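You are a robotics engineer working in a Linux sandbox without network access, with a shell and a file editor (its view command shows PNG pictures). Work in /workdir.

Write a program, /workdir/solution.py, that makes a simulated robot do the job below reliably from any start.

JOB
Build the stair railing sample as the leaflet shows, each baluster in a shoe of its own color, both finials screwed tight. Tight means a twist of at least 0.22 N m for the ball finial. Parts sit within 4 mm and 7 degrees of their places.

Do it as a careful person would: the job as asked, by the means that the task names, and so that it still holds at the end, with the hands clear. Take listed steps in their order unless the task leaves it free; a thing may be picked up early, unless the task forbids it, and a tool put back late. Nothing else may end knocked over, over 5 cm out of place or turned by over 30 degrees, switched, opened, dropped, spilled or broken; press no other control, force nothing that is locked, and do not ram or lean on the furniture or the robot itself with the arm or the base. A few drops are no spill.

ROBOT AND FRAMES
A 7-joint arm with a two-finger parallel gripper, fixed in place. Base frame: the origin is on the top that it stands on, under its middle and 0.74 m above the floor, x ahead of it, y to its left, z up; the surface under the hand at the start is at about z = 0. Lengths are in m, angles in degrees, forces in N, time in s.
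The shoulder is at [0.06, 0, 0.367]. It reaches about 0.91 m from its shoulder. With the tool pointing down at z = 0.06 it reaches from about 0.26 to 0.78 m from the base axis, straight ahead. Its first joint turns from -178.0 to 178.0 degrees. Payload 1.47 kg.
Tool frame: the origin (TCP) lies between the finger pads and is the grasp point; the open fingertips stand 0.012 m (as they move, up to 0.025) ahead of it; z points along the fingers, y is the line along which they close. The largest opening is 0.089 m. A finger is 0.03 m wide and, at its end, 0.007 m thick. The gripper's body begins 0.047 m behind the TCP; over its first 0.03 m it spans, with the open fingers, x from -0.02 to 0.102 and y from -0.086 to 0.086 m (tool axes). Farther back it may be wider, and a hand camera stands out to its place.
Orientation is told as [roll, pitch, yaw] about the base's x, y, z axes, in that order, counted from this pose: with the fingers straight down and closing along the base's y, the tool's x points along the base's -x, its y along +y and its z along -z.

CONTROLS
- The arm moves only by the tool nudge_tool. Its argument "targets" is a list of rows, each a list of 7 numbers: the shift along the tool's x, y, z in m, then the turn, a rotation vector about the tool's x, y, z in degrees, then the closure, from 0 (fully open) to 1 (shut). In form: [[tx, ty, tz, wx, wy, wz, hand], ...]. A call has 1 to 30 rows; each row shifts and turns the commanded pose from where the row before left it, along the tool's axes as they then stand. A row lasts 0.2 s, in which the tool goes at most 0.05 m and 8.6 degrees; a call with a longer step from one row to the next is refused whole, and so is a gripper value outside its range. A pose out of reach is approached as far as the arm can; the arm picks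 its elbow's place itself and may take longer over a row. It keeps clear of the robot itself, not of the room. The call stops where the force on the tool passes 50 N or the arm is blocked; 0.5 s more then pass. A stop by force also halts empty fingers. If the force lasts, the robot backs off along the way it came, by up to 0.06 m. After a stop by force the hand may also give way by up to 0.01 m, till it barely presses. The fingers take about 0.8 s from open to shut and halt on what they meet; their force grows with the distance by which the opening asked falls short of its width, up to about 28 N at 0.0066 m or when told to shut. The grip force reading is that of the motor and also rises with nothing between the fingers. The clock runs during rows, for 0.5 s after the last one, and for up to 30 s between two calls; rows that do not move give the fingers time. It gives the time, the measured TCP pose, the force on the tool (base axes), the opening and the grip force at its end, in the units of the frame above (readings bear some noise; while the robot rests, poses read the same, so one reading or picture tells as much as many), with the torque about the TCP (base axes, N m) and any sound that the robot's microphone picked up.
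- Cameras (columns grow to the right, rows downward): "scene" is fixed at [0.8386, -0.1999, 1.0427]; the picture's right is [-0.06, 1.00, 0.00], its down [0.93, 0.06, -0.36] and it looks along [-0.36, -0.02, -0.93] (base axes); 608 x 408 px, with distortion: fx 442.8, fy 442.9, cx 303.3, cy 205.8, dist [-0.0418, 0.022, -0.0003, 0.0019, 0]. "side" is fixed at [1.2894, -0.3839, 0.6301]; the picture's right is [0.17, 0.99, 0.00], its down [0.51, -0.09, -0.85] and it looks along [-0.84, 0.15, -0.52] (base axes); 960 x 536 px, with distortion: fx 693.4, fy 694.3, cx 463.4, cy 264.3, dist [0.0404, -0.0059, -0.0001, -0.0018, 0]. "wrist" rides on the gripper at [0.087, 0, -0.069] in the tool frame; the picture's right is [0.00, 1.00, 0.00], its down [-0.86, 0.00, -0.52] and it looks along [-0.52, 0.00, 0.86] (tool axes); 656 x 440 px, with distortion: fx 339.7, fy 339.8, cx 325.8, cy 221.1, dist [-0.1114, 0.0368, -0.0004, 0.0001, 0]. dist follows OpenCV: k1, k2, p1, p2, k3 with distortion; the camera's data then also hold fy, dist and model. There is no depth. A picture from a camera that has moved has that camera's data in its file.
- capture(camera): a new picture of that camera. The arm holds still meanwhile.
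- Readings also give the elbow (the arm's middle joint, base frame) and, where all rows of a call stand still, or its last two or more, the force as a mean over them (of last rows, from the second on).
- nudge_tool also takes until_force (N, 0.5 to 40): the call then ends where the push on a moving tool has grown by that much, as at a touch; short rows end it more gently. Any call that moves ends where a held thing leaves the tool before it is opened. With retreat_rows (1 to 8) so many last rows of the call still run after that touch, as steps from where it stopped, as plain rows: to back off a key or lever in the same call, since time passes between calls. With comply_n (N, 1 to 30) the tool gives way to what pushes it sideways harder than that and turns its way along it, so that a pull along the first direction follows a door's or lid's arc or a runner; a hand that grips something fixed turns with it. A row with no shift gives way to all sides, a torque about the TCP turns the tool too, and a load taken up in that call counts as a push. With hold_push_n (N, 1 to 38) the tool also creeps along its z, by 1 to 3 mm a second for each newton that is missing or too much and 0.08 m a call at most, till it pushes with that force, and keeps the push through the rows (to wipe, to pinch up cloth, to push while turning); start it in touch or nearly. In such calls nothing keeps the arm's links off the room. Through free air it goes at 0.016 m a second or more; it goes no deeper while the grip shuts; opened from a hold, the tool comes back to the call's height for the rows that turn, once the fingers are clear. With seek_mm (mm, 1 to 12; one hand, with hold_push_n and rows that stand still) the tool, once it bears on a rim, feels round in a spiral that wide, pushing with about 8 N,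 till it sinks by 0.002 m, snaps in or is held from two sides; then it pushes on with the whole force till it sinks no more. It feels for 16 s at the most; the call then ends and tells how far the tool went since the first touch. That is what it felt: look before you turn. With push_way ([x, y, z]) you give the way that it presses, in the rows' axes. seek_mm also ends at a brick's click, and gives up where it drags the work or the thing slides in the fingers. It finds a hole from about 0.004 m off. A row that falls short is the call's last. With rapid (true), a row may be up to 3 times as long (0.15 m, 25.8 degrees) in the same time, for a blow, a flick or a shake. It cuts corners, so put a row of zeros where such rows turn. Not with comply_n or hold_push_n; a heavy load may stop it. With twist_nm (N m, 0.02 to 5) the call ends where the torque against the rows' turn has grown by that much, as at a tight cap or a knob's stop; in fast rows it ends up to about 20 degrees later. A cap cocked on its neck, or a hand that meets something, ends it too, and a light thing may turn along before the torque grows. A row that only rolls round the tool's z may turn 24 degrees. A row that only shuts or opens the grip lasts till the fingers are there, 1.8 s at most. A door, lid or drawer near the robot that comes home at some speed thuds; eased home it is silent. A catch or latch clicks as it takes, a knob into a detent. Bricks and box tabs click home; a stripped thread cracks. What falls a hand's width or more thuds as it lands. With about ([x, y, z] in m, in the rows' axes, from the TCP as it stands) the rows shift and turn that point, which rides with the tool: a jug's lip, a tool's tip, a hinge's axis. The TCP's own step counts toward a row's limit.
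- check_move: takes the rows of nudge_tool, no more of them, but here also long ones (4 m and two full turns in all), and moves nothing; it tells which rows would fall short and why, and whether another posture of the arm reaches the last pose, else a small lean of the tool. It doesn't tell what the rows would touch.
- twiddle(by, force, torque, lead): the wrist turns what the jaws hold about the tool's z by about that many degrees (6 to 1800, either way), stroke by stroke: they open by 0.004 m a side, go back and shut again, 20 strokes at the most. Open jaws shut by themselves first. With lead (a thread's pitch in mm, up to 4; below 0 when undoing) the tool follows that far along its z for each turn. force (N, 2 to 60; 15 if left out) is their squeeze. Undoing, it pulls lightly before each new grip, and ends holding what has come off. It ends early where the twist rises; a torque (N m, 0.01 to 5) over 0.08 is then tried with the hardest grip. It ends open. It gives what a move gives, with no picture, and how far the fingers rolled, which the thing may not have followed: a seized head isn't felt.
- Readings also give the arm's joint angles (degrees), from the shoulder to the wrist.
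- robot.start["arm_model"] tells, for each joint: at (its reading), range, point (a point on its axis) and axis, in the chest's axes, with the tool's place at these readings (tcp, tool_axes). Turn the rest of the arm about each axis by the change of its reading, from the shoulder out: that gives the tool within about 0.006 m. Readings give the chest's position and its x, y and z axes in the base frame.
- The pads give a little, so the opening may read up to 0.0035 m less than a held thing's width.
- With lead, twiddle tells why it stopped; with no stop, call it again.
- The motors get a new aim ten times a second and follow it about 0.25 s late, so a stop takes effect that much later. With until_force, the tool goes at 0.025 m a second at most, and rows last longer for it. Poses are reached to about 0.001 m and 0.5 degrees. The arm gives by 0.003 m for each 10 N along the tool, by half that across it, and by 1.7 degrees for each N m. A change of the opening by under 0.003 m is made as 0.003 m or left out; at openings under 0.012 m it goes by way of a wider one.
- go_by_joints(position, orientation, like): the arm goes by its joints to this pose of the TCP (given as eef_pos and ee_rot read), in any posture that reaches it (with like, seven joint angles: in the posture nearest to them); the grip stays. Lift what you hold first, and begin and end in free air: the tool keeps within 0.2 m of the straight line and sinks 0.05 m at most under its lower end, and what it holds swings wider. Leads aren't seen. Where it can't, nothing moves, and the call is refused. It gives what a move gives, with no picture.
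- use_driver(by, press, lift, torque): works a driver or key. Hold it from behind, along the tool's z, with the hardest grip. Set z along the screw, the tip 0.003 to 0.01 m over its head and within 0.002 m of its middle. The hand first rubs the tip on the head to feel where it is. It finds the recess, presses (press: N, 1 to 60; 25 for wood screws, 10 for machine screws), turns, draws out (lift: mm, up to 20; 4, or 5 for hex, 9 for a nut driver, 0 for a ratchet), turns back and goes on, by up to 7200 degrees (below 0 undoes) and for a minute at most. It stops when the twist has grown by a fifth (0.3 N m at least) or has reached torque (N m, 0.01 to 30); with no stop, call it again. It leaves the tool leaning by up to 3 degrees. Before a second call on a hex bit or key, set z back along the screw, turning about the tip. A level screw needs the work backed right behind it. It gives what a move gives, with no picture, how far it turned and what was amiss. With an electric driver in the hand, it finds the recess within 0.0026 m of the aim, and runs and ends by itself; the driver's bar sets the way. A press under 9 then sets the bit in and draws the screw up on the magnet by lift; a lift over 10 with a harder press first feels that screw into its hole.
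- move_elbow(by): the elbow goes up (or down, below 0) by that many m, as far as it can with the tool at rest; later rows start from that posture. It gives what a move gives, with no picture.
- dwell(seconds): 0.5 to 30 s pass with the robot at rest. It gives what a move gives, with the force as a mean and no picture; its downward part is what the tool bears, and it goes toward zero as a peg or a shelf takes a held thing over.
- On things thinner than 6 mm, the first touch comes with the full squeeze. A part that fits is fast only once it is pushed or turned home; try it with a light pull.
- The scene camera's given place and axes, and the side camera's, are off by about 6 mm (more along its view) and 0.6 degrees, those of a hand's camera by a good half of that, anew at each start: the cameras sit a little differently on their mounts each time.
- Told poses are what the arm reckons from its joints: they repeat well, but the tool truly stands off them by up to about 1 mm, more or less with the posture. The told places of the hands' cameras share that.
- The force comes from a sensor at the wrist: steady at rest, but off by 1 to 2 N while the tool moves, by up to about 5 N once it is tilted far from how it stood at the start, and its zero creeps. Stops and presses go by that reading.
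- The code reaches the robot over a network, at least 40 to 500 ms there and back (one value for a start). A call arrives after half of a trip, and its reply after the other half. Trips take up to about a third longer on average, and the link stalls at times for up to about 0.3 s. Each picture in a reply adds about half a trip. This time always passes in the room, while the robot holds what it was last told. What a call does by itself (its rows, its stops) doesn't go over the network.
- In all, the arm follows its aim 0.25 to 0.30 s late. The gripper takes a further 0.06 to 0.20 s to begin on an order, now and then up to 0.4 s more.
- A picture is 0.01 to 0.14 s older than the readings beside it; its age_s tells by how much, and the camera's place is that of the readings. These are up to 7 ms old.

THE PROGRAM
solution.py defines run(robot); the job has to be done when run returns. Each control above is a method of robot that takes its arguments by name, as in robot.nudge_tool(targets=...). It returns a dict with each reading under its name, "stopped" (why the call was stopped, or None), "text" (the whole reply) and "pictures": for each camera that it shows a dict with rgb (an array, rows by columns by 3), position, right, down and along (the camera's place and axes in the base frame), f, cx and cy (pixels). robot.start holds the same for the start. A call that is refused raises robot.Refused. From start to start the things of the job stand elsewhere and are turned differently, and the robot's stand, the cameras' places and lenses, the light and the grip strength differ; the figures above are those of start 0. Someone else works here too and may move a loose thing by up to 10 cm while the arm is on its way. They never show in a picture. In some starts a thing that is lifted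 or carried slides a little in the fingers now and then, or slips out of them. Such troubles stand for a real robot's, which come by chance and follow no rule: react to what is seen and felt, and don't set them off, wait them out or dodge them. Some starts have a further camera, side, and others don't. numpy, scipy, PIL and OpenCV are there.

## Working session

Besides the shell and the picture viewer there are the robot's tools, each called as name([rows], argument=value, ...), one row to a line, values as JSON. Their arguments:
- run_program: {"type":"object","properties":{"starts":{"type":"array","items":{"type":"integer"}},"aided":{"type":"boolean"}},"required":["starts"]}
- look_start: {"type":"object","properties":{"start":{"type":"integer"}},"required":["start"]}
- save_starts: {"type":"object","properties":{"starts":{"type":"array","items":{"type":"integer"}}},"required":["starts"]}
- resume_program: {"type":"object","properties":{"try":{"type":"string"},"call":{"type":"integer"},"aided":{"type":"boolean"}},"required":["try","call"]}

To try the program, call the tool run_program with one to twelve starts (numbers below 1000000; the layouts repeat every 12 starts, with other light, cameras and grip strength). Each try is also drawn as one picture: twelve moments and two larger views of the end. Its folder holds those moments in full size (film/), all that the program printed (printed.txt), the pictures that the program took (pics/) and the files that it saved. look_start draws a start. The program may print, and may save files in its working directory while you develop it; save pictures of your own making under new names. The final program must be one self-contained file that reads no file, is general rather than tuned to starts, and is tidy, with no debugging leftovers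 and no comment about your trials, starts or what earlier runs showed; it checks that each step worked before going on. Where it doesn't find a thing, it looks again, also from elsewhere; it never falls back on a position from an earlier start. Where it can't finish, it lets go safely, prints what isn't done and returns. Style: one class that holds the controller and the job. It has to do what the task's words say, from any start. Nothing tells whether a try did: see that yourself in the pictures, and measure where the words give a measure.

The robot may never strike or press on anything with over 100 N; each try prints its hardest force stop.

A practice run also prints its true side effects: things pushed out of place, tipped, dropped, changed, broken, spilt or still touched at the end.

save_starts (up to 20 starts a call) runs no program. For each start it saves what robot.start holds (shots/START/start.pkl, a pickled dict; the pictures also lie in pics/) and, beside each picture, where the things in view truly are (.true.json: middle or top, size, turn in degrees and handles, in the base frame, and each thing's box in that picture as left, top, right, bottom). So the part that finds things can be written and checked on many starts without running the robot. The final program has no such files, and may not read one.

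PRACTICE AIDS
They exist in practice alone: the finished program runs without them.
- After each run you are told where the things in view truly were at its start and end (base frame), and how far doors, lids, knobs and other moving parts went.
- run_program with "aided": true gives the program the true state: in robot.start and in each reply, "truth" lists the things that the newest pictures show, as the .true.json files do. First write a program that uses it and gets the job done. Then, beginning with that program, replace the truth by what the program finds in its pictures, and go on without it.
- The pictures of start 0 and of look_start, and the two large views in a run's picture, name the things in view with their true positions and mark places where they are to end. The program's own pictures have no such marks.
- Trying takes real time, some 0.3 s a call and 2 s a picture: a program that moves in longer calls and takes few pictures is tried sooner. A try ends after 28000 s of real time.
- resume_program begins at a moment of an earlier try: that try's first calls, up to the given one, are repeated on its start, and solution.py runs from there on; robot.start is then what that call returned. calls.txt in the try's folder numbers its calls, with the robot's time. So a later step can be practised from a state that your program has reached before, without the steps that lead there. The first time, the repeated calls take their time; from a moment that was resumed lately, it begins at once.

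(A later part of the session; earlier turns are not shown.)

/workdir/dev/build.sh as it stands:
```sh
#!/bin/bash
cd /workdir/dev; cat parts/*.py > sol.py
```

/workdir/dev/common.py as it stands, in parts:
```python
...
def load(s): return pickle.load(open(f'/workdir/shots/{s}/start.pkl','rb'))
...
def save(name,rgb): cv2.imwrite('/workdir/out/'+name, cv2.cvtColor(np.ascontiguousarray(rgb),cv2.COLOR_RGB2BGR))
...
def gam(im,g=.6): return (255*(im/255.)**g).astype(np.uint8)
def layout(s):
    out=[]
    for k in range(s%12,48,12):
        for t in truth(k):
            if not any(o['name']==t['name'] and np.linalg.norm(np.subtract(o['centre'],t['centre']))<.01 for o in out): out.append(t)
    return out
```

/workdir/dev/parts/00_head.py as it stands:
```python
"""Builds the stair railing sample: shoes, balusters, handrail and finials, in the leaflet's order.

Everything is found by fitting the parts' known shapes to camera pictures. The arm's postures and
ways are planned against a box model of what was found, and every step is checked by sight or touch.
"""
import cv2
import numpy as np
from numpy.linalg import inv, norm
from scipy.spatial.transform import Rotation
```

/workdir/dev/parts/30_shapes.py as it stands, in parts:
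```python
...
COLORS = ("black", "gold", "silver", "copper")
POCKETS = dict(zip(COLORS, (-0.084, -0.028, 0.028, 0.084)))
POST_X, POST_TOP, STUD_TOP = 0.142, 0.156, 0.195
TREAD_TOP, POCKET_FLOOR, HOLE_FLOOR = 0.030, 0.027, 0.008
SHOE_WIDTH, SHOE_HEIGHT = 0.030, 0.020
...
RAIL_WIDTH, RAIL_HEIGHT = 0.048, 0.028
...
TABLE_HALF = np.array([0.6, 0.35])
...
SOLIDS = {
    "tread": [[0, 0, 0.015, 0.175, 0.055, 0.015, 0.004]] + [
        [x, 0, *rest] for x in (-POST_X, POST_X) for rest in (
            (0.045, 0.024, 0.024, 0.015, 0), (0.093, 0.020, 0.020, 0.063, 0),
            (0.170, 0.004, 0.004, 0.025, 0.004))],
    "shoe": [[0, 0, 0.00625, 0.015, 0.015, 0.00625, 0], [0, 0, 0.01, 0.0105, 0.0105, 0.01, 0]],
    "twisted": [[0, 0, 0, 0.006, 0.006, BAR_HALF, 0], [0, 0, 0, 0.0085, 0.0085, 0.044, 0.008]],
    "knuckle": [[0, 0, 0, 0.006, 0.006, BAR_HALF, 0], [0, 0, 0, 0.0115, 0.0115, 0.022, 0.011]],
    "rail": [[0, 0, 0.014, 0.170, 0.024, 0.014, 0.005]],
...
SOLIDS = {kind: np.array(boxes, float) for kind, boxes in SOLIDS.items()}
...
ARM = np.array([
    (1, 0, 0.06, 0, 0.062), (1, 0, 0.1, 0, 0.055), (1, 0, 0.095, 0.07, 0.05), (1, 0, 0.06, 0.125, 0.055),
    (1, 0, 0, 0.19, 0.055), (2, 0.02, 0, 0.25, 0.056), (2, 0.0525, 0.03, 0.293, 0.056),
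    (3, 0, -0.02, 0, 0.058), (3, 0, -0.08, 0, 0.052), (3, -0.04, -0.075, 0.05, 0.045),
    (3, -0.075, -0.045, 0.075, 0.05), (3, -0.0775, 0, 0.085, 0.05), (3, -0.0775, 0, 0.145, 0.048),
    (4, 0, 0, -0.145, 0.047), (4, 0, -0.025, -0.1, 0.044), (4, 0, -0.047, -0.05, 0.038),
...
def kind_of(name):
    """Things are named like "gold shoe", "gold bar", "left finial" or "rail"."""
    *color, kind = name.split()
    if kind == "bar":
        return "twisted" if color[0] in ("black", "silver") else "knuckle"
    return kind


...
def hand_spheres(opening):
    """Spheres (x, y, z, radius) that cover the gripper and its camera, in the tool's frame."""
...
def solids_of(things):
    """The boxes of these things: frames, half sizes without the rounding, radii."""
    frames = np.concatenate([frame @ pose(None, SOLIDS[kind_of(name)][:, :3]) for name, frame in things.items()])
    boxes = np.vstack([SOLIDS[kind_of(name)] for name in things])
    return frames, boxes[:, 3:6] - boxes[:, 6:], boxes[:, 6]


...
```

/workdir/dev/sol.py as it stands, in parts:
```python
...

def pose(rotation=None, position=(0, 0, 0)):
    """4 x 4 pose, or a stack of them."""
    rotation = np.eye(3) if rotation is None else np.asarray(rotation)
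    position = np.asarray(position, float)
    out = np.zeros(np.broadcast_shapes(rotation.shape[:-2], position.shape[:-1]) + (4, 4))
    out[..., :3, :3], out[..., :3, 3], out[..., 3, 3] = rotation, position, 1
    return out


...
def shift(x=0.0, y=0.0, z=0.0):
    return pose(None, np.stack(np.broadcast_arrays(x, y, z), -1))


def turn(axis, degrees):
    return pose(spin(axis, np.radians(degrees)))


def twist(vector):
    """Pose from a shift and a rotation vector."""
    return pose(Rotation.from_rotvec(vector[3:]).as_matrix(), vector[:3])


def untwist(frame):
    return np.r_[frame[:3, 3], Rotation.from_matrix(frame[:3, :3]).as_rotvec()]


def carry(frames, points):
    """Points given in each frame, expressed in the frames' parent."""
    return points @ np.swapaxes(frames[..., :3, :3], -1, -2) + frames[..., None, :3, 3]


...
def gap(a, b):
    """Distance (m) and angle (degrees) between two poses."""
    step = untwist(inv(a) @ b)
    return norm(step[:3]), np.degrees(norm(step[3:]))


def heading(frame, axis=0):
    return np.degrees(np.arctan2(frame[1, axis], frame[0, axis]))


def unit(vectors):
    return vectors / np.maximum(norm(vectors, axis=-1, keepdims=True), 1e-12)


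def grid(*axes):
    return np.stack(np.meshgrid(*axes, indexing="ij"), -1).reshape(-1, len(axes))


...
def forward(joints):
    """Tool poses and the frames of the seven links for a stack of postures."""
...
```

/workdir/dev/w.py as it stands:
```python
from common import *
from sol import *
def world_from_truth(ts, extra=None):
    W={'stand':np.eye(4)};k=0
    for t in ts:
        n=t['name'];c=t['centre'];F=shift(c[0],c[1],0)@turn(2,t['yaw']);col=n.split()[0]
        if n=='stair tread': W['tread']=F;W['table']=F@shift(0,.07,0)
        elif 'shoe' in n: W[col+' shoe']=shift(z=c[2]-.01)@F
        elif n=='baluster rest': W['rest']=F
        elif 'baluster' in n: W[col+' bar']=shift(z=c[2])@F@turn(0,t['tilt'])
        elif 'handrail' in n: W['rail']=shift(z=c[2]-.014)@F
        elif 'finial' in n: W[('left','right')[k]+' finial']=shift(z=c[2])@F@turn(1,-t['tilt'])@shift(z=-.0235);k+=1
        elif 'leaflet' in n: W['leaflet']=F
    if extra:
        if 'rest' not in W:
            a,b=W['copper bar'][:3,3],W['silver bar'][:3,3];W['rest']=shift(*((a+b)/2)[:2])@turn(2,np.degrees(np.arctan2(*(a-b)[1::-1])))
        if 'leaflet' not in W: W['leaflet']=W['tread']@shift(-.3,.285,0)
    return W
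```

View /workdir/out/a.png

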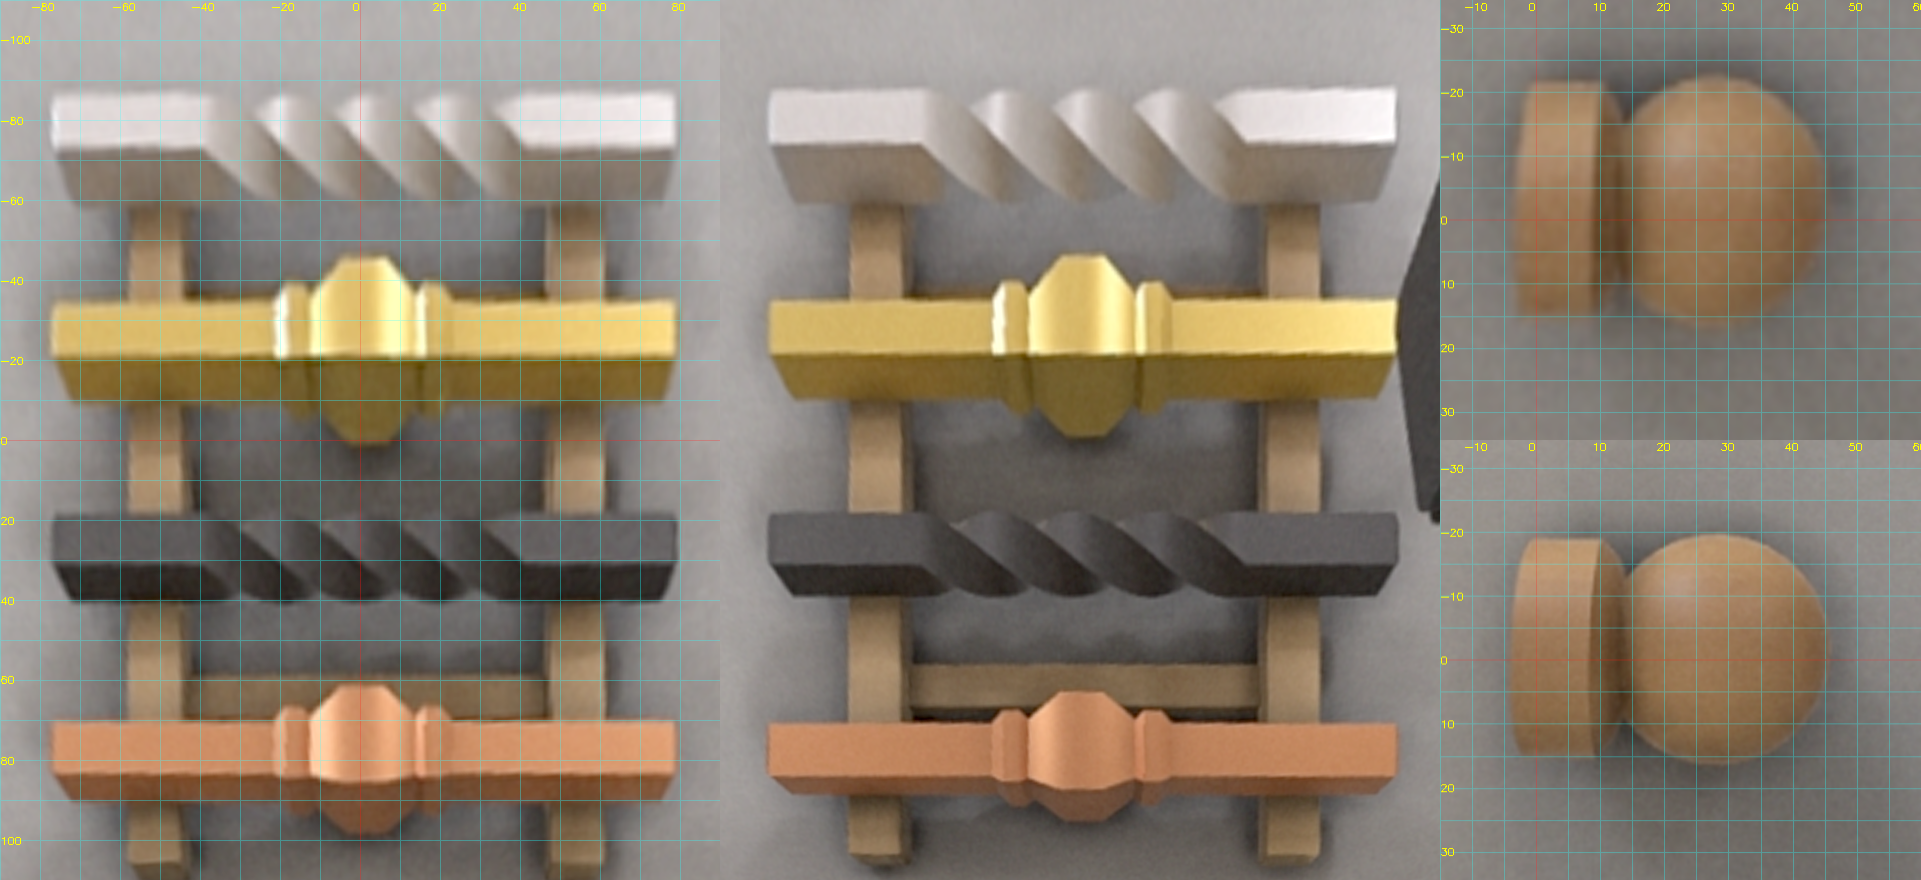

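```bash
cd /workdir/dev; sed -i 's/\[0, 0, 0, 0.0115, 0.0115, 0.022, 0.011\]/[0, 0, 0, 0.0115, 0.0115, 0.021, 0.006]/; s/0.0085, 0.0085, 0.044, 0.008/0.0085, 0.0085, 0.042, 0.008/' parts/30_shapes.py
sed -i 's/^import cv2/from types import SimpleNamespace\n\nimport cv2/' parts/00_head.py
cat > parts/50_vision.py <<'E'

# ---------------------------------------------------------------- what the things look like

def loft(rings, sides=4, x=0.0, y=0.0):
    """A surface through rings (half length, half width, height[, twist]) listed up the outside."""
    rings = np.array([(*ring, 0)[:4] for ring in rings], float)
    angle = (np.arange(sides + 1) + 0.5) * 2 * np.pi / sides
    corners = np.c_[np.cos(angle), np.sin(angle)] * (np.sqrt(2) if sides == 4 else 1)
    return carry(shift(x, y, rings[:, 2]) @ turn(2, rings[:, 3]),
                 np.dstack([corners * rings[:, None, :2], np.zeros((len(rings), sides + 1))]))


def even(*rings):
    """Rings as long as they are wide, from (half width, height) in mm."""
    return [(half / 1000, half / 1000, z / 1000, *wind) for half, z, *wind in rings]


def rounded(half_x, half_y, z, radius, angles):
    return [(half_x - radius * (1 - np.cos(a)), half_y - radius * (1 - np.cos(a)), z + radius * np.sin(a))
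            for a in np.radians(angles)]


def sampled(colored, plain, spacing):
    """Edge points with the normals of both faces, points of the colored faces, and all triangles."""
    edges, triangles = [], []
    for mesh in colored + plain:
        a, b, c, d = mesh[:-1, :-1], mesh[:-1, 1:], mesh[1:, 1:], mesh[1:, :-1]
        normals = unit(np.cross(c - a, d - b))
        triangles.append(np.concatenate([np.stack(t, 2).reshape(-1, 3, 3) for t in ((a, b, c), (a, c, d))]))
        for crease in ((a[1:], b[1:], normals[:-1], normals[1:]), (a, d, np.roll(normals, 1, 1), normals)):
            for start, end, one, other in np.stack(crease, 2).reshape(-1, 4, 3):
                count = int(np.ceil(norm(end - start) / spacing - 0.3)) if one @ other < 0.9995 else 0
                edges += [(start + (end - start) * (k + 1) / (count + 1), one, other) for k in range(count)]
    rng = np.random.default_rng(0)
    skin = np.concatenate(triangles[:len(colored)])
    areas = np.cross(skin[:, 1] - skin[:, 0], skin[:, 2] - skin[:, 0])
    picks = rng.choice(len(skin), 160, p=norm(areas, axis=1) / norm(areas, axis=1).sum())
    faces = np.einsum("nk,nkd->nd", rng.dirichlet([2, 2, 2], len(picks)), skin[picks])
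    return SimpleNamespace(edges=rng.permutation(np.array(edges)), faces=np.stack([faces, unit(areas[picks])], 1),
                           triangles=np.concatenate(triangles))


def build_shapes():
    arc = np.linspace(0, 90, 5)
    slab = [(0.175, 0.055, 0.004)] + rounded(0.175, 0.055, 0.025, 0.005, arc) + [(0.17, 0.02, TREAD_TOP)]
    pockets = [loft(even((27, 30), (15.5, 30), (15.5, 27), (6.6, 27), (6.6, 8)), x=x) for x in POCKETS.values()]
    posts = [loft(rings, sides, x) for x in (-POST_X, POST_X) for rings, sides in (
        (even((20, 65), (20, 155), (19, 156), (0, 156)), 4), (even((4, 156), (4, 194)), 16))]
    shoe = even((6.6, 0), (15, 0), (15, 12.5), (10.5, 20), (8.5, 20), (6.6, 18), (6.6, 0), (15, 0))
    twisted = even((0, -78), (6, -78), *[(6, z, TW * 4.5 * z) for z in np.arange(-40, 41, 2.5)], (6, 78, 180 * TW), (0, 78, 180 * TW))
    twisted[0], twisted[1] = (*twisted[0], -180 * TW), (*twisted[1], -180 * TW)
    half = [(11.5, 4.5), (6.5, 12.5), (8.2, 15), (8.2, 19), (6, 22), (6, 78), (0, 78)]
    knuckle = even(*[(w, -z) for w, z in half[::-1]], *half)
    rail = ([(0.165, 0, 0)] + rounded(0.17, 0.024, 0.005, 0.005, arc - 90)
            + rounded(0.17, 0.024, 0.023, 0.005, arc) + [(0.165, 0.006, RAIL_HEIGHT)])
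    bores = [loft(even((7, 28), (4.6, 28), (4.6, 0), (7, 0)), 12, x) for x in (-POST_X, POST_X)]
    ball = [(18 * np.cos(a), 29 + 18 * np.sin(a)) for a in np.radians(np.linspace(-54, 90, 13))]
    finial = even((0, 0), (17, 0), (17, 10.5), *ball)
    battens = [loft([(0.1, 0.007, 0), (0.1, 0.007, 0.012), (0.1, 0, 0.012)], y=y) for y in (-0.055, 0.055)]
    ties = [loft([(0.006, 0.048, 0), (0.006, 0.048, 0.008), (0, 0.048, 0.008)], x=x) for x in (-0.052, 0.052)]
    board = carry(shift(0, -0.029, 0.1325) @ turn(0, 63),
                  loft([(0.21, 0.1485, -0.003), (0.21, 0.1485, 0), (0.19, 0.13, 0)]))
    top = loft([(*TABLE_HALF, -0.002), (*TABLE_HALF, 0), (*(TABLE_HALF - 0.1), 0)])
    return {"tread": sampled([loft(slab)], pockets + posts, 0.005), "shoe": sampled([loft(shoe)], [], 0.0025),
            "twisted": sampled([loft(twisted)], [], 0.003), "knuckle": sampled([loft(knuckle)], [], 0.003),
            "rail": sampled([loft(rail)], bores, 0.005), "finial": sampled([loft(finial, 24)], [], 0.005),
            "rest": sampled(battens + ties, [], 0.006), "leaflet": sampled([board], [], 0.015),
            "table": sampled([top], [], 0.02)}


TW = 1
SHAPES = build_shapes()

# How each thing can lie on a flat top, and after how many degrees its heading repeats.
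RESTING = {
    "table": [(shift(), 180)], "leaflet": [(shift(), 360)], "tread": [(shift(), 180)], "rest": [(shift(), 180)],
    "shoe": [(shift(), 90), (shift(z=SHOE_HEIGHT) @ turn(0, 180), 90), (shift(0, 0.008, 0.015) @ turn(0, 90), 360)],
    "twisted": [(shift(z=z) @ turn(0, 90), 180) for z in (0.018, 0.0085)],
    "knuckle": [(shift(z=z) @ turn(0, 90), 180) for z in (0.018, 0.0115)],
    "rail": [(shift(), 180)],
    "finial": [(shift(0, 0.024, 0.017) @ turn(0, 88), 360), (shift(), 1)],
}


# ---------------------------------------------------------------- pictures

def tints(rgb, cast=None):
    """Log red/green, log green/blue and log brightness, counted from the grey of the table."""
    light = np.log(cv2.GaussianBlur(rgb.astype(np.float32), (0, 0), 0.7) + 6)
    tint = np.dstack([light[..., 0] - light[..., 1], light[..., 1] - light[..., 2], light.mean(2)])
    pixels = cv2.blur(tint, (9, 9))[::4, ::4].reshape(-1, 3)
    pixels = pixels[pixels[:, 2] > np.median(pixels[:, 2]) - 0.45]
    warmth = pixels[:, 0] + pixels[:, 1]
    grey = np.median(pixels[warmth < np.percentile(warmth, 20)], 0)
    if cast is not None:
        grey[:2] = cast
    return tint - grey, grey[:2]


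def ramp(value, low, high):
    return np.clip((value - low) / (high - low), 0, 1)


def color_map(view, name):
    """How much each pixel looks like this thing, from 0 to 1."""
    red, yellow, light = np.moveaxis(view.tint, 2, 0)
    strength, hue = np.hypot(red, yellow), np.degrees(np.arctan2(yellow, red))
    neutral, vivid = ramp(strength, 0.16, 0.08), ramp(strength, 0.2, 0.32)
    color = name.split()[0]
    if color == "black":
        return ramp(light, -0.45, -0.75) * ramp(strength, 0.3, 0.2)
    if color == "silver":
        ground = cv2.medianBlur(np.uint8(255 * ramp(light, -1.5, 1)), 61) / 102 - 1.5
        return neutral * ramp(np.abs(light - ground), 0.04, 0.14) * ramp(light, -0.9, -0.6)
    if color == "gold":
        return vivid * ramp(hue, 60, 68)
    if color == "copper":
        return vivid * ramp(hue, 49, 43)
    if color == "table":
        return ramp(red + yellow, 0.15, 0.07) * ramp(np.abs(light), 0.6, 0.4)
    if color == "leaflet":
        return ramp(light, 0.1, 0.25) * ramp(strength, 0.3, 0.2)
    return ramp(strength, 0.16, 0.28) * ramp(hue, 42, 47) * ramp(hue, 68, 62)


def make_view(picture, blockers, cast=None):
    """A picture with its camera, its edge maps, and a mask without the robot (spheres in the base frame)."""
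    rgb = cv2.GaussianBlur(picture["rgb"].astype(np.float32), (0, 0), 0.6)
    dx, dy = (cv2.Sobel(rgb, cv2.CV_32F, *order, scale=1 / 8) for order in ((1, 0), (0, 1)))
    xx, xy, yy = (dx * dx).mean(2), (dx * dy).mean(2), (dy * dy).mean(2)
    view = SimpleNamespace(
        rgb=rgb, grain=cv2.GaussianBlur(np.dstack([xx - yy, 2 * xy]) / (xx + yy + 12)[..., None], (0, 0), 0.8),
        camera=pose(np.array([picture[axis] for axis in ("right", "down", "along")]).T, picture["position"]),
        focal=np.array([picture["f"], picture.get("fy", picture["f"])]), colors={},
        centre=np.array([picture["cx"], picture["cy"]]), dist=picture.get("dist", [0] * 5),
        open=np.pad(np.ones(np.subtract(rgb.shape[:2], 6), np.uint8), 3))
    view.tint, view.cast = tints(picture["rgb"], cast)
    for *middle, radius in blockers:
        depth = (middle - view.camera[:3, 3]) @ view.camera[:3, 2]
        if radius > 0 and depth > radius + 0.01:
            ball = project(view, middle + (radius + 0.001) * unit(grid(*[[-1, -0.4, 0.4, 1]] * 3)))
            cv2.fillConvexPoly(view.open, cv2.convexHull(np.int32(ball)), 0)
    return view


def project(view, points, camera=None):
    camera = view.camera if camera is None else camera
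    local = (points - camera[:3, 3]) @ camera[:3, :3]
    depth = np.maximum(local[..., 2], 1e-4)
    x, y = np.clip(local[..., 0] / depth, -1.6, 1.6), np.clip(local[..., 1] / depth, -1.6, 1.6)
    k1, k2, p1, p2, k3 = view.dist
    r2 = x * x + y * y
    stretch = 1 + r2 * (k1 + r2 * (k2 + r2 * k3)) + 2 * (p1 * y + p2 * x)
    return np.stack([x * stretch + p2 * r2, y * stretch + p1 * r2], -1) * view.focal + view.centre


def read(image, pixels):
    return image[np.clip(pixels[..., 1] + 0.5, 0, image.shape[0] - 1).astype(int),
                 np.clip(pixels[..., 0] + 0.5, 0, image.shape[1] - 1).astype(int)]


def hidden(eyes, points, solids):
    """Whether a solid stands between eye and point."""
    blocked = np.zeros(np.broadcast_shapes(eyes.shape, points.shape)[:-1], bool)
    for frame, half, radius in zip(*solids):
        start, way = (points - frame[:3, 3]) @ frame[:3, :3], (eyes - points) @ frame[:3, :3] + 1e-9
        middle, spread = -start / way, (half + 0.8 * radius) / np.abs(way)
        enter, leave = (middle - spread).max(-1), (middle + spread).min(-1)
        blocked |= (enter < leave) & (enter > 0.01) & (enter < 1)
    return blocked


def self_hidden(shape, eye, points):
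    """Whether a thing's own surface hides points of it, all in its frame."""
    corner, one, other = shape.triangles[:, 0], *np.moveaxis(shape.triangles[:, 1:] - shape.triangles[:, :1], 1, 0)
    rays, start = unit(points - eye), eye - corner
    scale = rays @ np.cross(other, one).T
    scale[np.abs(scale) < 1e-14] = 1e-14
    u, v = rays @ np.cross(other, start).T / scale, rays @ np.cross(start, one).T / scale
    reach = (other * np.cross(start, one)).sum(1) / scale
    short = (reach > 0) & (reach < norm(points - eye, axis=1)[:, None] - 0.004)
    return ((u > 0) & (v > 0) & (u + v < 1) & short).any(1)


def outline(edges, eyes):
    """For each eye: which edges show, which of them are silhouettes, and the way across each."""
    point, one, other = edges[:, 0], edges[:, 1], edges[:, 2]
    sight = unit(eyes[..., None, :] - point)
    front, behind = (sight * one).sum(-1) > 0, (sight * other).sum(-1) > 0
    sharp, outward = (one * other).sum(-1) < 0.9, one + other
    across = np.cross(np.where(sharp[:, None], np.cross(one, other), np.cross(sight, outward)), sight)
    across = unit(across) * np.where((across * outward).sum(-1, keepdims=True) < 0, -1, 1)
    return (front != behind) | (sharp & front), front != behind, across


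def thinned(shape, count):
    """The shape with so few samples that about this many edge points show at once."""
    showing = outline(shape.edges, np.array([0.11, 0.23, 0.4]))[0].mean()
    return SimpleNamespace(edges=shape.edges[:int(count / showing)], faces=shape.faces[:count])


def evidence(view, name, frames, shape, solids=None):
    """For each pose: how well edges, inner color and outer color agree, and the share that is in view."""
    if name not in view.colors:
        view.colors[name] = color_map(view, name)
    eyes = carry(inv(frames), view.camera[None, :3, 3])[:, 0]
    shown, rim, across = outline(shape.edges, eyes)
    points, faces = carry(frames, shape.edges[:, 0]), carry(frames, shape.faces[:, 0])
    at, spots = project(view, points), project(view, faces)
    normal = unit(project(view, carry(frames, shape.edges[:, 0] + 1e-4 * across)) - at)
    facing = ((eyes[:, None] - shape.faces[:, 0]) * shape.faces[:, 1]).sum(-1) > 0
    seen, lit = shown * read(view.open, at), facing * read(view.open, spots)
    if solids is not None:
        seen = seen * ~hidden(view.camera[:3, 3], points, solids)
        lit = lit * ~hidden(view.camera[:3, 3], faces, solids)
    grain, (nx, ny) = read(view.grain, at), np.moveaxis(normal, -1, 0)
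    aligned = grain[..., 0] * (nx * nx - ny * ny) + grain[..., 1] * 2 * nx * ny
    return [(weights * values).sum(1) / (weights.sum(1) + 1) for weights, values in (
        (seen, aligned), (lit, read(view.colors[name], spots)),
        (seen * rim, read(view.colors[name], at + 4 * normal)), (shown, seen))]


def likeness(view, name, frames, shape, solids=None):
    scores = []
    for start in range(0, len(frames), 500):
        edges, inner, outer, share = evidence(view, name, frames[start:start + 500], shape, solids)
        scores.append((1.5 * edges + inner - 0.7 * outer) * np.minimum(share / 0.7, 1))
    return np.concatenate(scores)


def search(view, name, spots, step, solids):
    """The best few poses of a thing that lies at one of these spots (x, y, height of its support)."""
    kind = kind_of(name)
    rough, fine = thinned(SHAPES[kind], 30), thinned(SHAPES[kind], 100)
    degrees = min(np.degrees(1.3 * step / np.abs(rough.faces[:, 0]).max()), 20)
    lying = np.concatenate([turn(2, np.arange(0, period, degrees)) @ frame for frame, period in RESTING[kind]])
    places, lying = np.repeat(spots, len(lying), 0), np.tile(lying, (len(spots), 1, 1))
    scores = likeness(view, name, pose(None, places) @ lying, rough)
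    rng = np.random.default_rng(0)
    for keep, reach in ((150, 0.5), (40, 0.35), (20, 0.2), (10, 0.1)):
        best = np.repeat(np.argsort(-scores)[:keep], 10)
        jitter = reach * rng.normal(size=(len(best), 3)) * (np.arange(len(best)) % 10 > 0)[:, None]
        places, lying = places[best] + jitter * [step, step, 0], turn(2, degrees * jitter[:, 2]) @ lying[best]
        scores = likeness(view, name, pose(None, places) @ lying, fine, solids)
    best = np.argmax(scores)
    return pose(None, places[best]) @ lying[best]


def edge_offsets(view, at, normal, reach):
    """How far along its normal each point lies from a strong edge nearby, and that edge's weight."""
    steps = np.arange(-reach - 1, reach + 1.01, 0.25)
    lines = np.float32([(at + side * normal[:, ::-1] * [-1, 1])[:, None] + steps[:, None] * normal[:, None]
                        for side in (-0.7, 0, 0.7)])
    profile = np.mean([cv2.remap(view.rgb, line[..., 0], line[..., 1], cv2.INTER_CUBIC) for line in lines], 0)
    slope, steps = norm(profile[:, 4:] - profile[:, :-4], axis=2), steps[3:-3]
    before, here, after = slope[:, :-2], slope[:, 1:-1], slope[:, 2:]
    peaks = np.where((here >= before) & (here >= after), here, 0)
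    best = np.arange(len(at)), (np.sqrt(peaks) * np.exp(-0.5 * (steps / reach) ** 2)).argmax(1)
    bend = np.minimum(before[best] - 2 * here[best] + after[best], -1e-6)
    return steps[best[1]] + 0.25 * np.clip(0.5 * (before[best] - after[best]) / bend, -1, 1), ramp(peaks[best], 3, 15)


def fit(views, name, frame, about, slack, solids, mount_slack=np.zeros(6), reaches=(5, 3, 2, 1.5, 1.5)):
    """Lays a thing's edges on those in the pictures.

    The thing may shift along and turn about the axes of `about` by some `slack`, and the camera
    on its mount by some `mount_slack`. Returns the thing's pose and the mount's correction.
    """
    shape, scale, values = SHAPES[kind_of(name)], np.r_[slack, mount_slack], np.zeros(12)

    def poses(values):
        return about @ twist(values[:6] * scale[:6]) @ inv(about) @ frame, twist(values[6:] * scale[6:])

    for reach in reaches:
        now, mount = poses(values)
        rows, offsets, weights = [np.eye(12)], [-values], [np.ones(12)]
        for view in views:
            camera = view.camera @ mount
            eye = carry(inv(now), camera[None, :3, 3])[0]
            shown, _, across = outline(shape.edges, eye)
            points, across = shape.edges[shown, 0], across[shown]
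            at = project(view, carry(now, points), camera)
            normal = unit(project(view, carry(now, points + 1e-4 * across), camera) - at)
            good = (read(view.open, at + reach * normal) * read(view.open, at - reach * normal) > 0)
            good &= ~hidden(camera[:3, 3], carry(now, points), solids) & ~self_hidden(shape, eye, points)
            if not good.any():
                continue
            points, at, normal = points[good], at[good], normal[good]
            moved = [poses(values + 1e-3 * change) for change in np.eye(12)]
            rows.append(np.stack([((project(view, carry(thing, points), view.camera @ seat) - at) * normal).sum(1)
                                  for thing, seat in moved], 1) * 1e3)
            offset, weight = edge_offsets(view, at, normal, reach)
            offsets.append(offset)
            weights.append(weight)
        rows, offsets, weights = np.vstack(rows), np.concatenate(offsets), np.concatenate(weights)
        change = np.zeros(12)
        for tolerance in reach * np.array([1, 0.6, 0.4, 0.3, 0.3]):
            trust = weights / (1 + ((offsets - rows @ change) / tolerance) ** 2)
            trust[:12] = 1
            change = np.linalg.solve(rows.T * trust @ rows, rows.T * trust @ offsets)
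        values = values + change
    return poses(values)
E
sh build.sh
cat >> w.py <<'E'
def draw(view,name,frame,im,zoom=1,col=(0,255,0),solids=None):
    sh=SHAPES[kind_of(name)];eye=carry(inv(frame),view.camera[None,:3,3])[0]
    s=outline(sh.edges,eye)[0];P=sh.edges[s,0];P=P[~self_hidden(sh,eye,P)];P=carry(frame,P)
    if solids is not None: P=P[~hidden(view.camera[:3,3],P,solids)]
    uv=project(view,P);uv=uv[read(view.open,uv)>0]
    for p in ((uv+.5)*zoom-.5).round().astype(int): cv2.circle(im,tuple(p.tolist()),1 if zoom>2 else 0,col,-1)
def handblock(T,op):
    h=hand_spheres(op);return np.c_[carry(T,h[:,:3]),h[:,3]]
def armblock(q):
    L=forward(q)[1];return np.array([[*carry(L[int(l)],np.array([[x,y,z]]))[0],r] for l,x,y,z,r in ARM])
def zoomed(rgb,z): return cv2.resize(gam(rgb,.75),None,fx=z,fy=z,interpolation=cv2.INTER_CUBIC)
def flat_about(F,name): return pose(None,carry(F,SOLIDS[kind_of(name)][:1,:3])[0])
FLAT=np.array([.004,.004,0,0,0,.05])
E
cat > v1.py <<'E'
from w import *
import time,sol
L=pickle.load(open('../runs/004_start2/log.pkl','rb'));D={l['tag']:l for l in L}
W=world_from_truth(layout(2),1)
V={t:make_view(p,handblock(p['T'],.0887)) for t,p in D.items() if p['cam']=='wrist'}
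def oth(n): return solids_of({k:v for k,v in W.items() if k not in(n,'table')})
t=time.time()
F,M=fit([V[k] for k in('t0','t1','t3','t4','t5','post')],'tread',W['tread'],W['tread'],FLAT,oth('tread'),[.004]*3+[.008]*3,(10,8,5,3,2,1.5))
print(time.time()-t,F[:3,3],heading(F),untwist(M)*1000);W['tread']=F
for v in V.values(): v.camera=v.camera@M
ims=[]
for tag,names in (('t1',['tread']),('b0',[c+' bar' for c in COLORS]+['rest']),('f0',['left finial','right finial']),('s1',[c+' shoe' for c in COLORS])):
    im=zoomed(D[tag]['rgb'],3);v=V[tag]
    for n in names:
        if not read(v.open,project(v,W[n][:3,3])): continue
        t=time.time();F,_=fit([v],n,W[n],flat_about(W[n],n),FLAT,oth(n))
        print(tag,n,(F[:3,3]-W[n][:3,3]).round(4)*1000,round(gap(F,W[n])[1],2),np.round(evidence(v,n,F[None],SHAPES[kind_of(n)],oth(n)),2).ravel(),'%.2fs'%(time.time()-t))
        draw(v,n,F,im,3,solids=oth(n))
    im[cv2.resize(v.open,None,fx=3,fy=3)==0]//=2
    ims.append(cv2.resize(im,(900,600),interpolation=cv2.INTER_AREA) if tag=='t1' else im[360:960,534:1434])
save('a.png',np.vstack([np.hstack(ims[:2]),np.hstack(ims[2:])]))
E
python v1.py
```

```text
0.7440814971923828 [ 0.4576393  -0.17374419  0.        ] 137.19859749204628 [ 0.17076678  1.04674186 -2.31935838 -4.26152012  2.86359871  3.04360532]
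t1 tread [ 0.1 -0.3  0. ] 0.03 [0.58 0.94 0.33 0.88] 0.20s
b0 black bar [-0.1  0.2  0. ] 0.37 [0.56 0.97 0.64 1.  ] 0.04s
b0 gold bar [-0.3 -0.   0. ] 0.3 [0.57 0.98 0.02 1.  ] 0.04s
b0 silver bar [-0.5 -0.1  0. ] 0.31 [0.45 0.48 0.37 1.  ] 0.06s
b0 copper bar [-0.7  0.3  0. ] 0.37 [0.58 0.79 0.   1.  ] 0.04s
b0 rest [-3.2  0.3  0. ] 0.13 [0.22 0.66 0.17 0.68] 0.03s
f0 left finial [ 1.4 -0.   0. ] 1.3 [0.54 0.85 0.01 0.99] 0.04s
s1 black shoe [ 0.3 -0.2  0. ] 0.0 [0.54 0.86 0.35 1.  ] 0.03s
s1 gold shoe [ 0.7 -0.1 -0. ] 0.12 [0.63 0.77 0.14 1.  ] 0.03s
s1 silver shoe [0.1 0.3 0. ] 0.01 [0.62 0.76 0.74 0.99] 0.04s
s1 copper shoe [ 0.1 -0.   0. ] 0.7 [0.39 0.92 0.45 0.28] 0.02s
```

View /workdir/out/a.png

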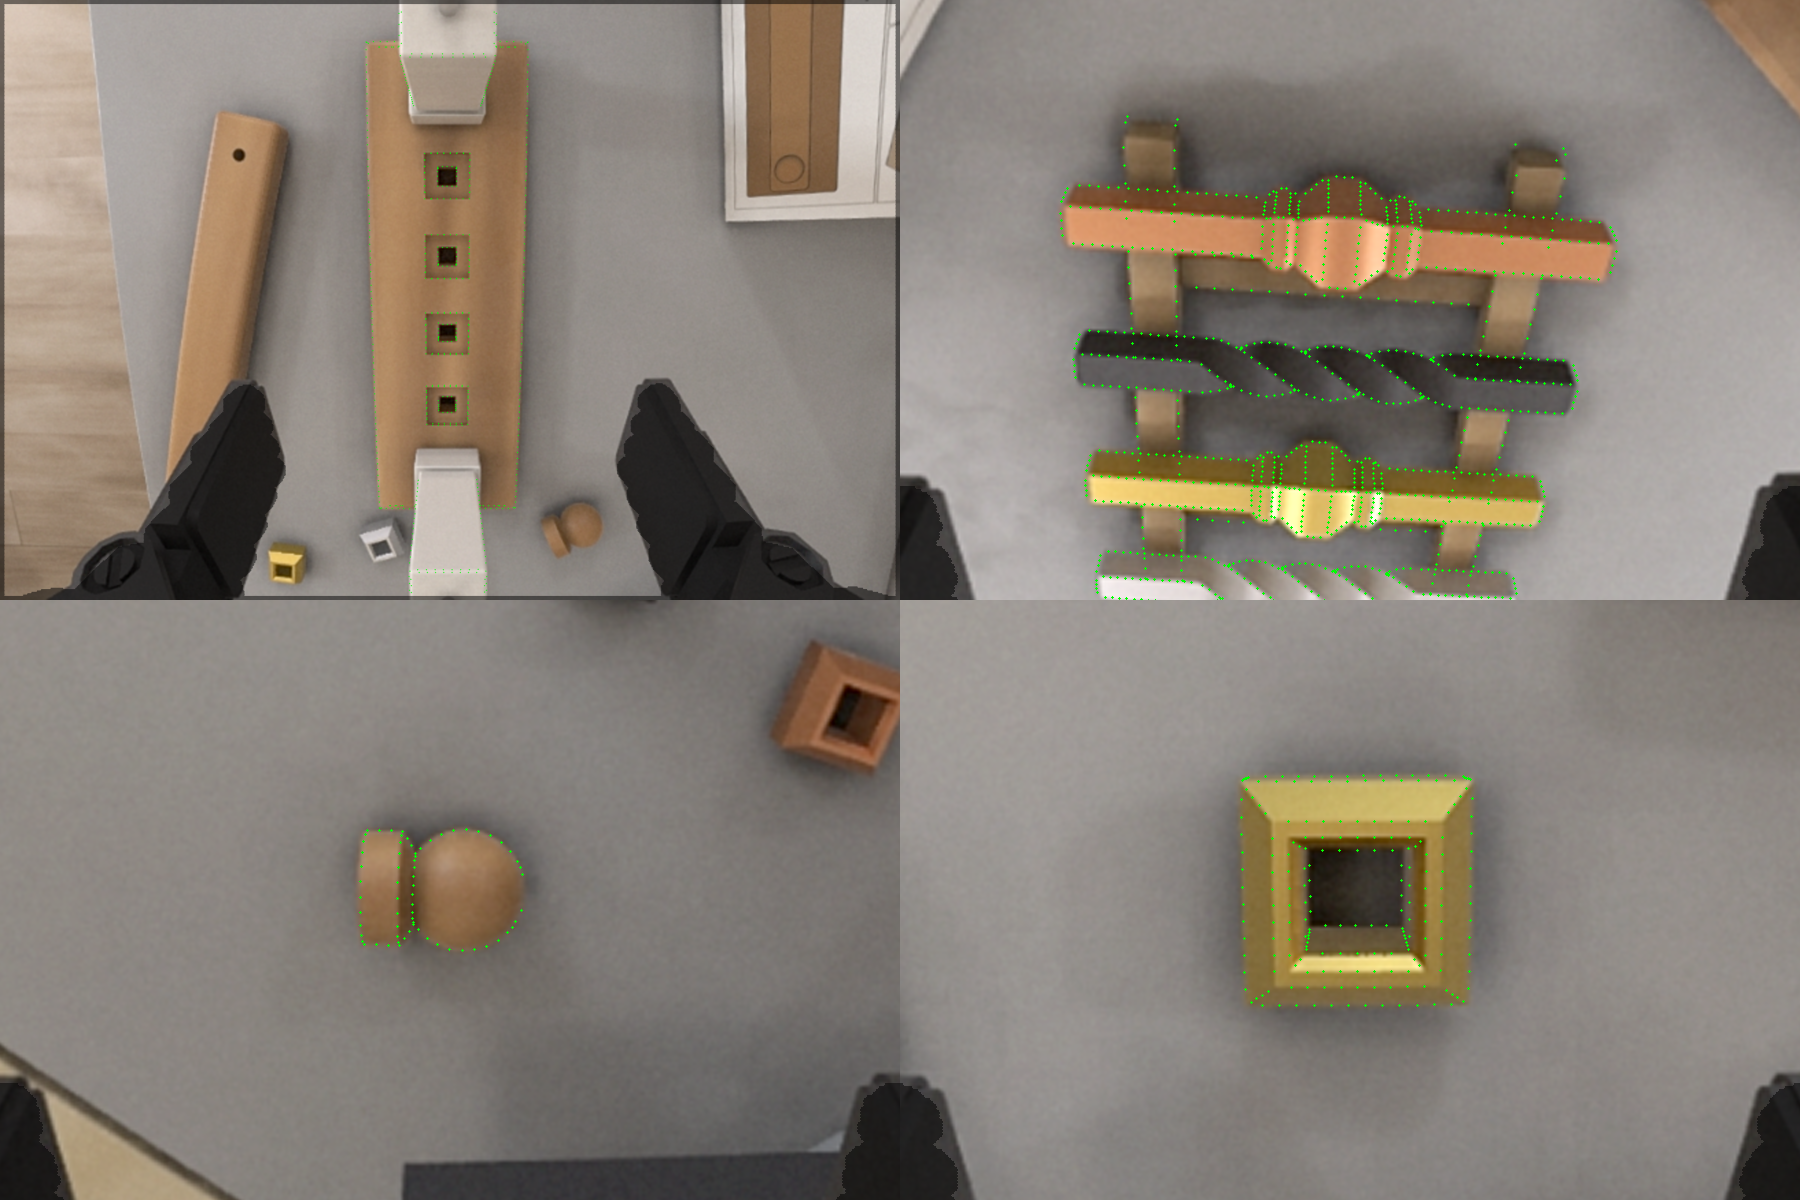

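```bash
cd /workdir/dev; cat > v2.py <<'E'
exec(open('v1.py').read().split('ims=[]')[0])
import itertools
def sc(yb,hw,hl,hz,xt,tw,tz):
    b=[loft([(hl,hw,0),(hl,hw,hz),(hl,0,hz)],y=y) for y in(-yb,yb)]+[loft([(tw,yb-hw,0),(tw,yb-hw,tz),(0,yb-hw,tz)],x=x) for x in(-xt,xt)]
    SHAPES['rest']=sampled(b,[],.003);vs=[V[k] for k in('b0','b1','b2')]
    F,_=fit(vs,'rest',W['rest'],W['rest'],FLAT,oth('rest'))
    return np.mean([evidence(v,'rest',F[None],SHAPES['rest'],oth('rest'))[0] for v in vs]),F
x=np.array([.053,.007,.1,.012,.052,.006,.008]);best,F=sc(*x)
for st in(.002,.001,.0005):
  for rep in range(2):
    for i in range(7):
        for sg in(-1,1):
            y=x.copy();y[i]+=sg*st;s,G=sc(*y)
            if s>best: best,x,F=s,y,G
print(x,best,(inv(W['rest'])@F)[:3,3],[ (inv(F)@W[c+' bar'])[:3,3].round(4) for c in COLORS]);sc(*x)
ims=[]
for t in('b0','b1','b2'):
    im=zoomed(D[t]['rgb'],3);draw(V[t],'rest',F,im,3,solids=oth('rest'));ims.append(im[330:1030,660:1300])
save('a.png',np.hstack(ims))
E
python v2.py
```

```text
0.5390915870666504 [ 0.4576393  -0.17374419  0.        ] 137.19859749204628 [ 0.17076678  1.04674186 -2.31935838 -4.26152012  2.86359871  3.04360532]
[0.056  0.007  0.0985 0.009  0.05   0.006  0.003 ] 0.5424854833169103 [ 0.00130925 -0.00027728  0.        ] [array([0.0253, 0.0004, 0.018 ]), array([-0.0269,  0.0002,  0.018 ]), array([-0.079 ,  0.0001,  0.018 ]), array([0.0764, 0.0005, 0.018 ])]
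```

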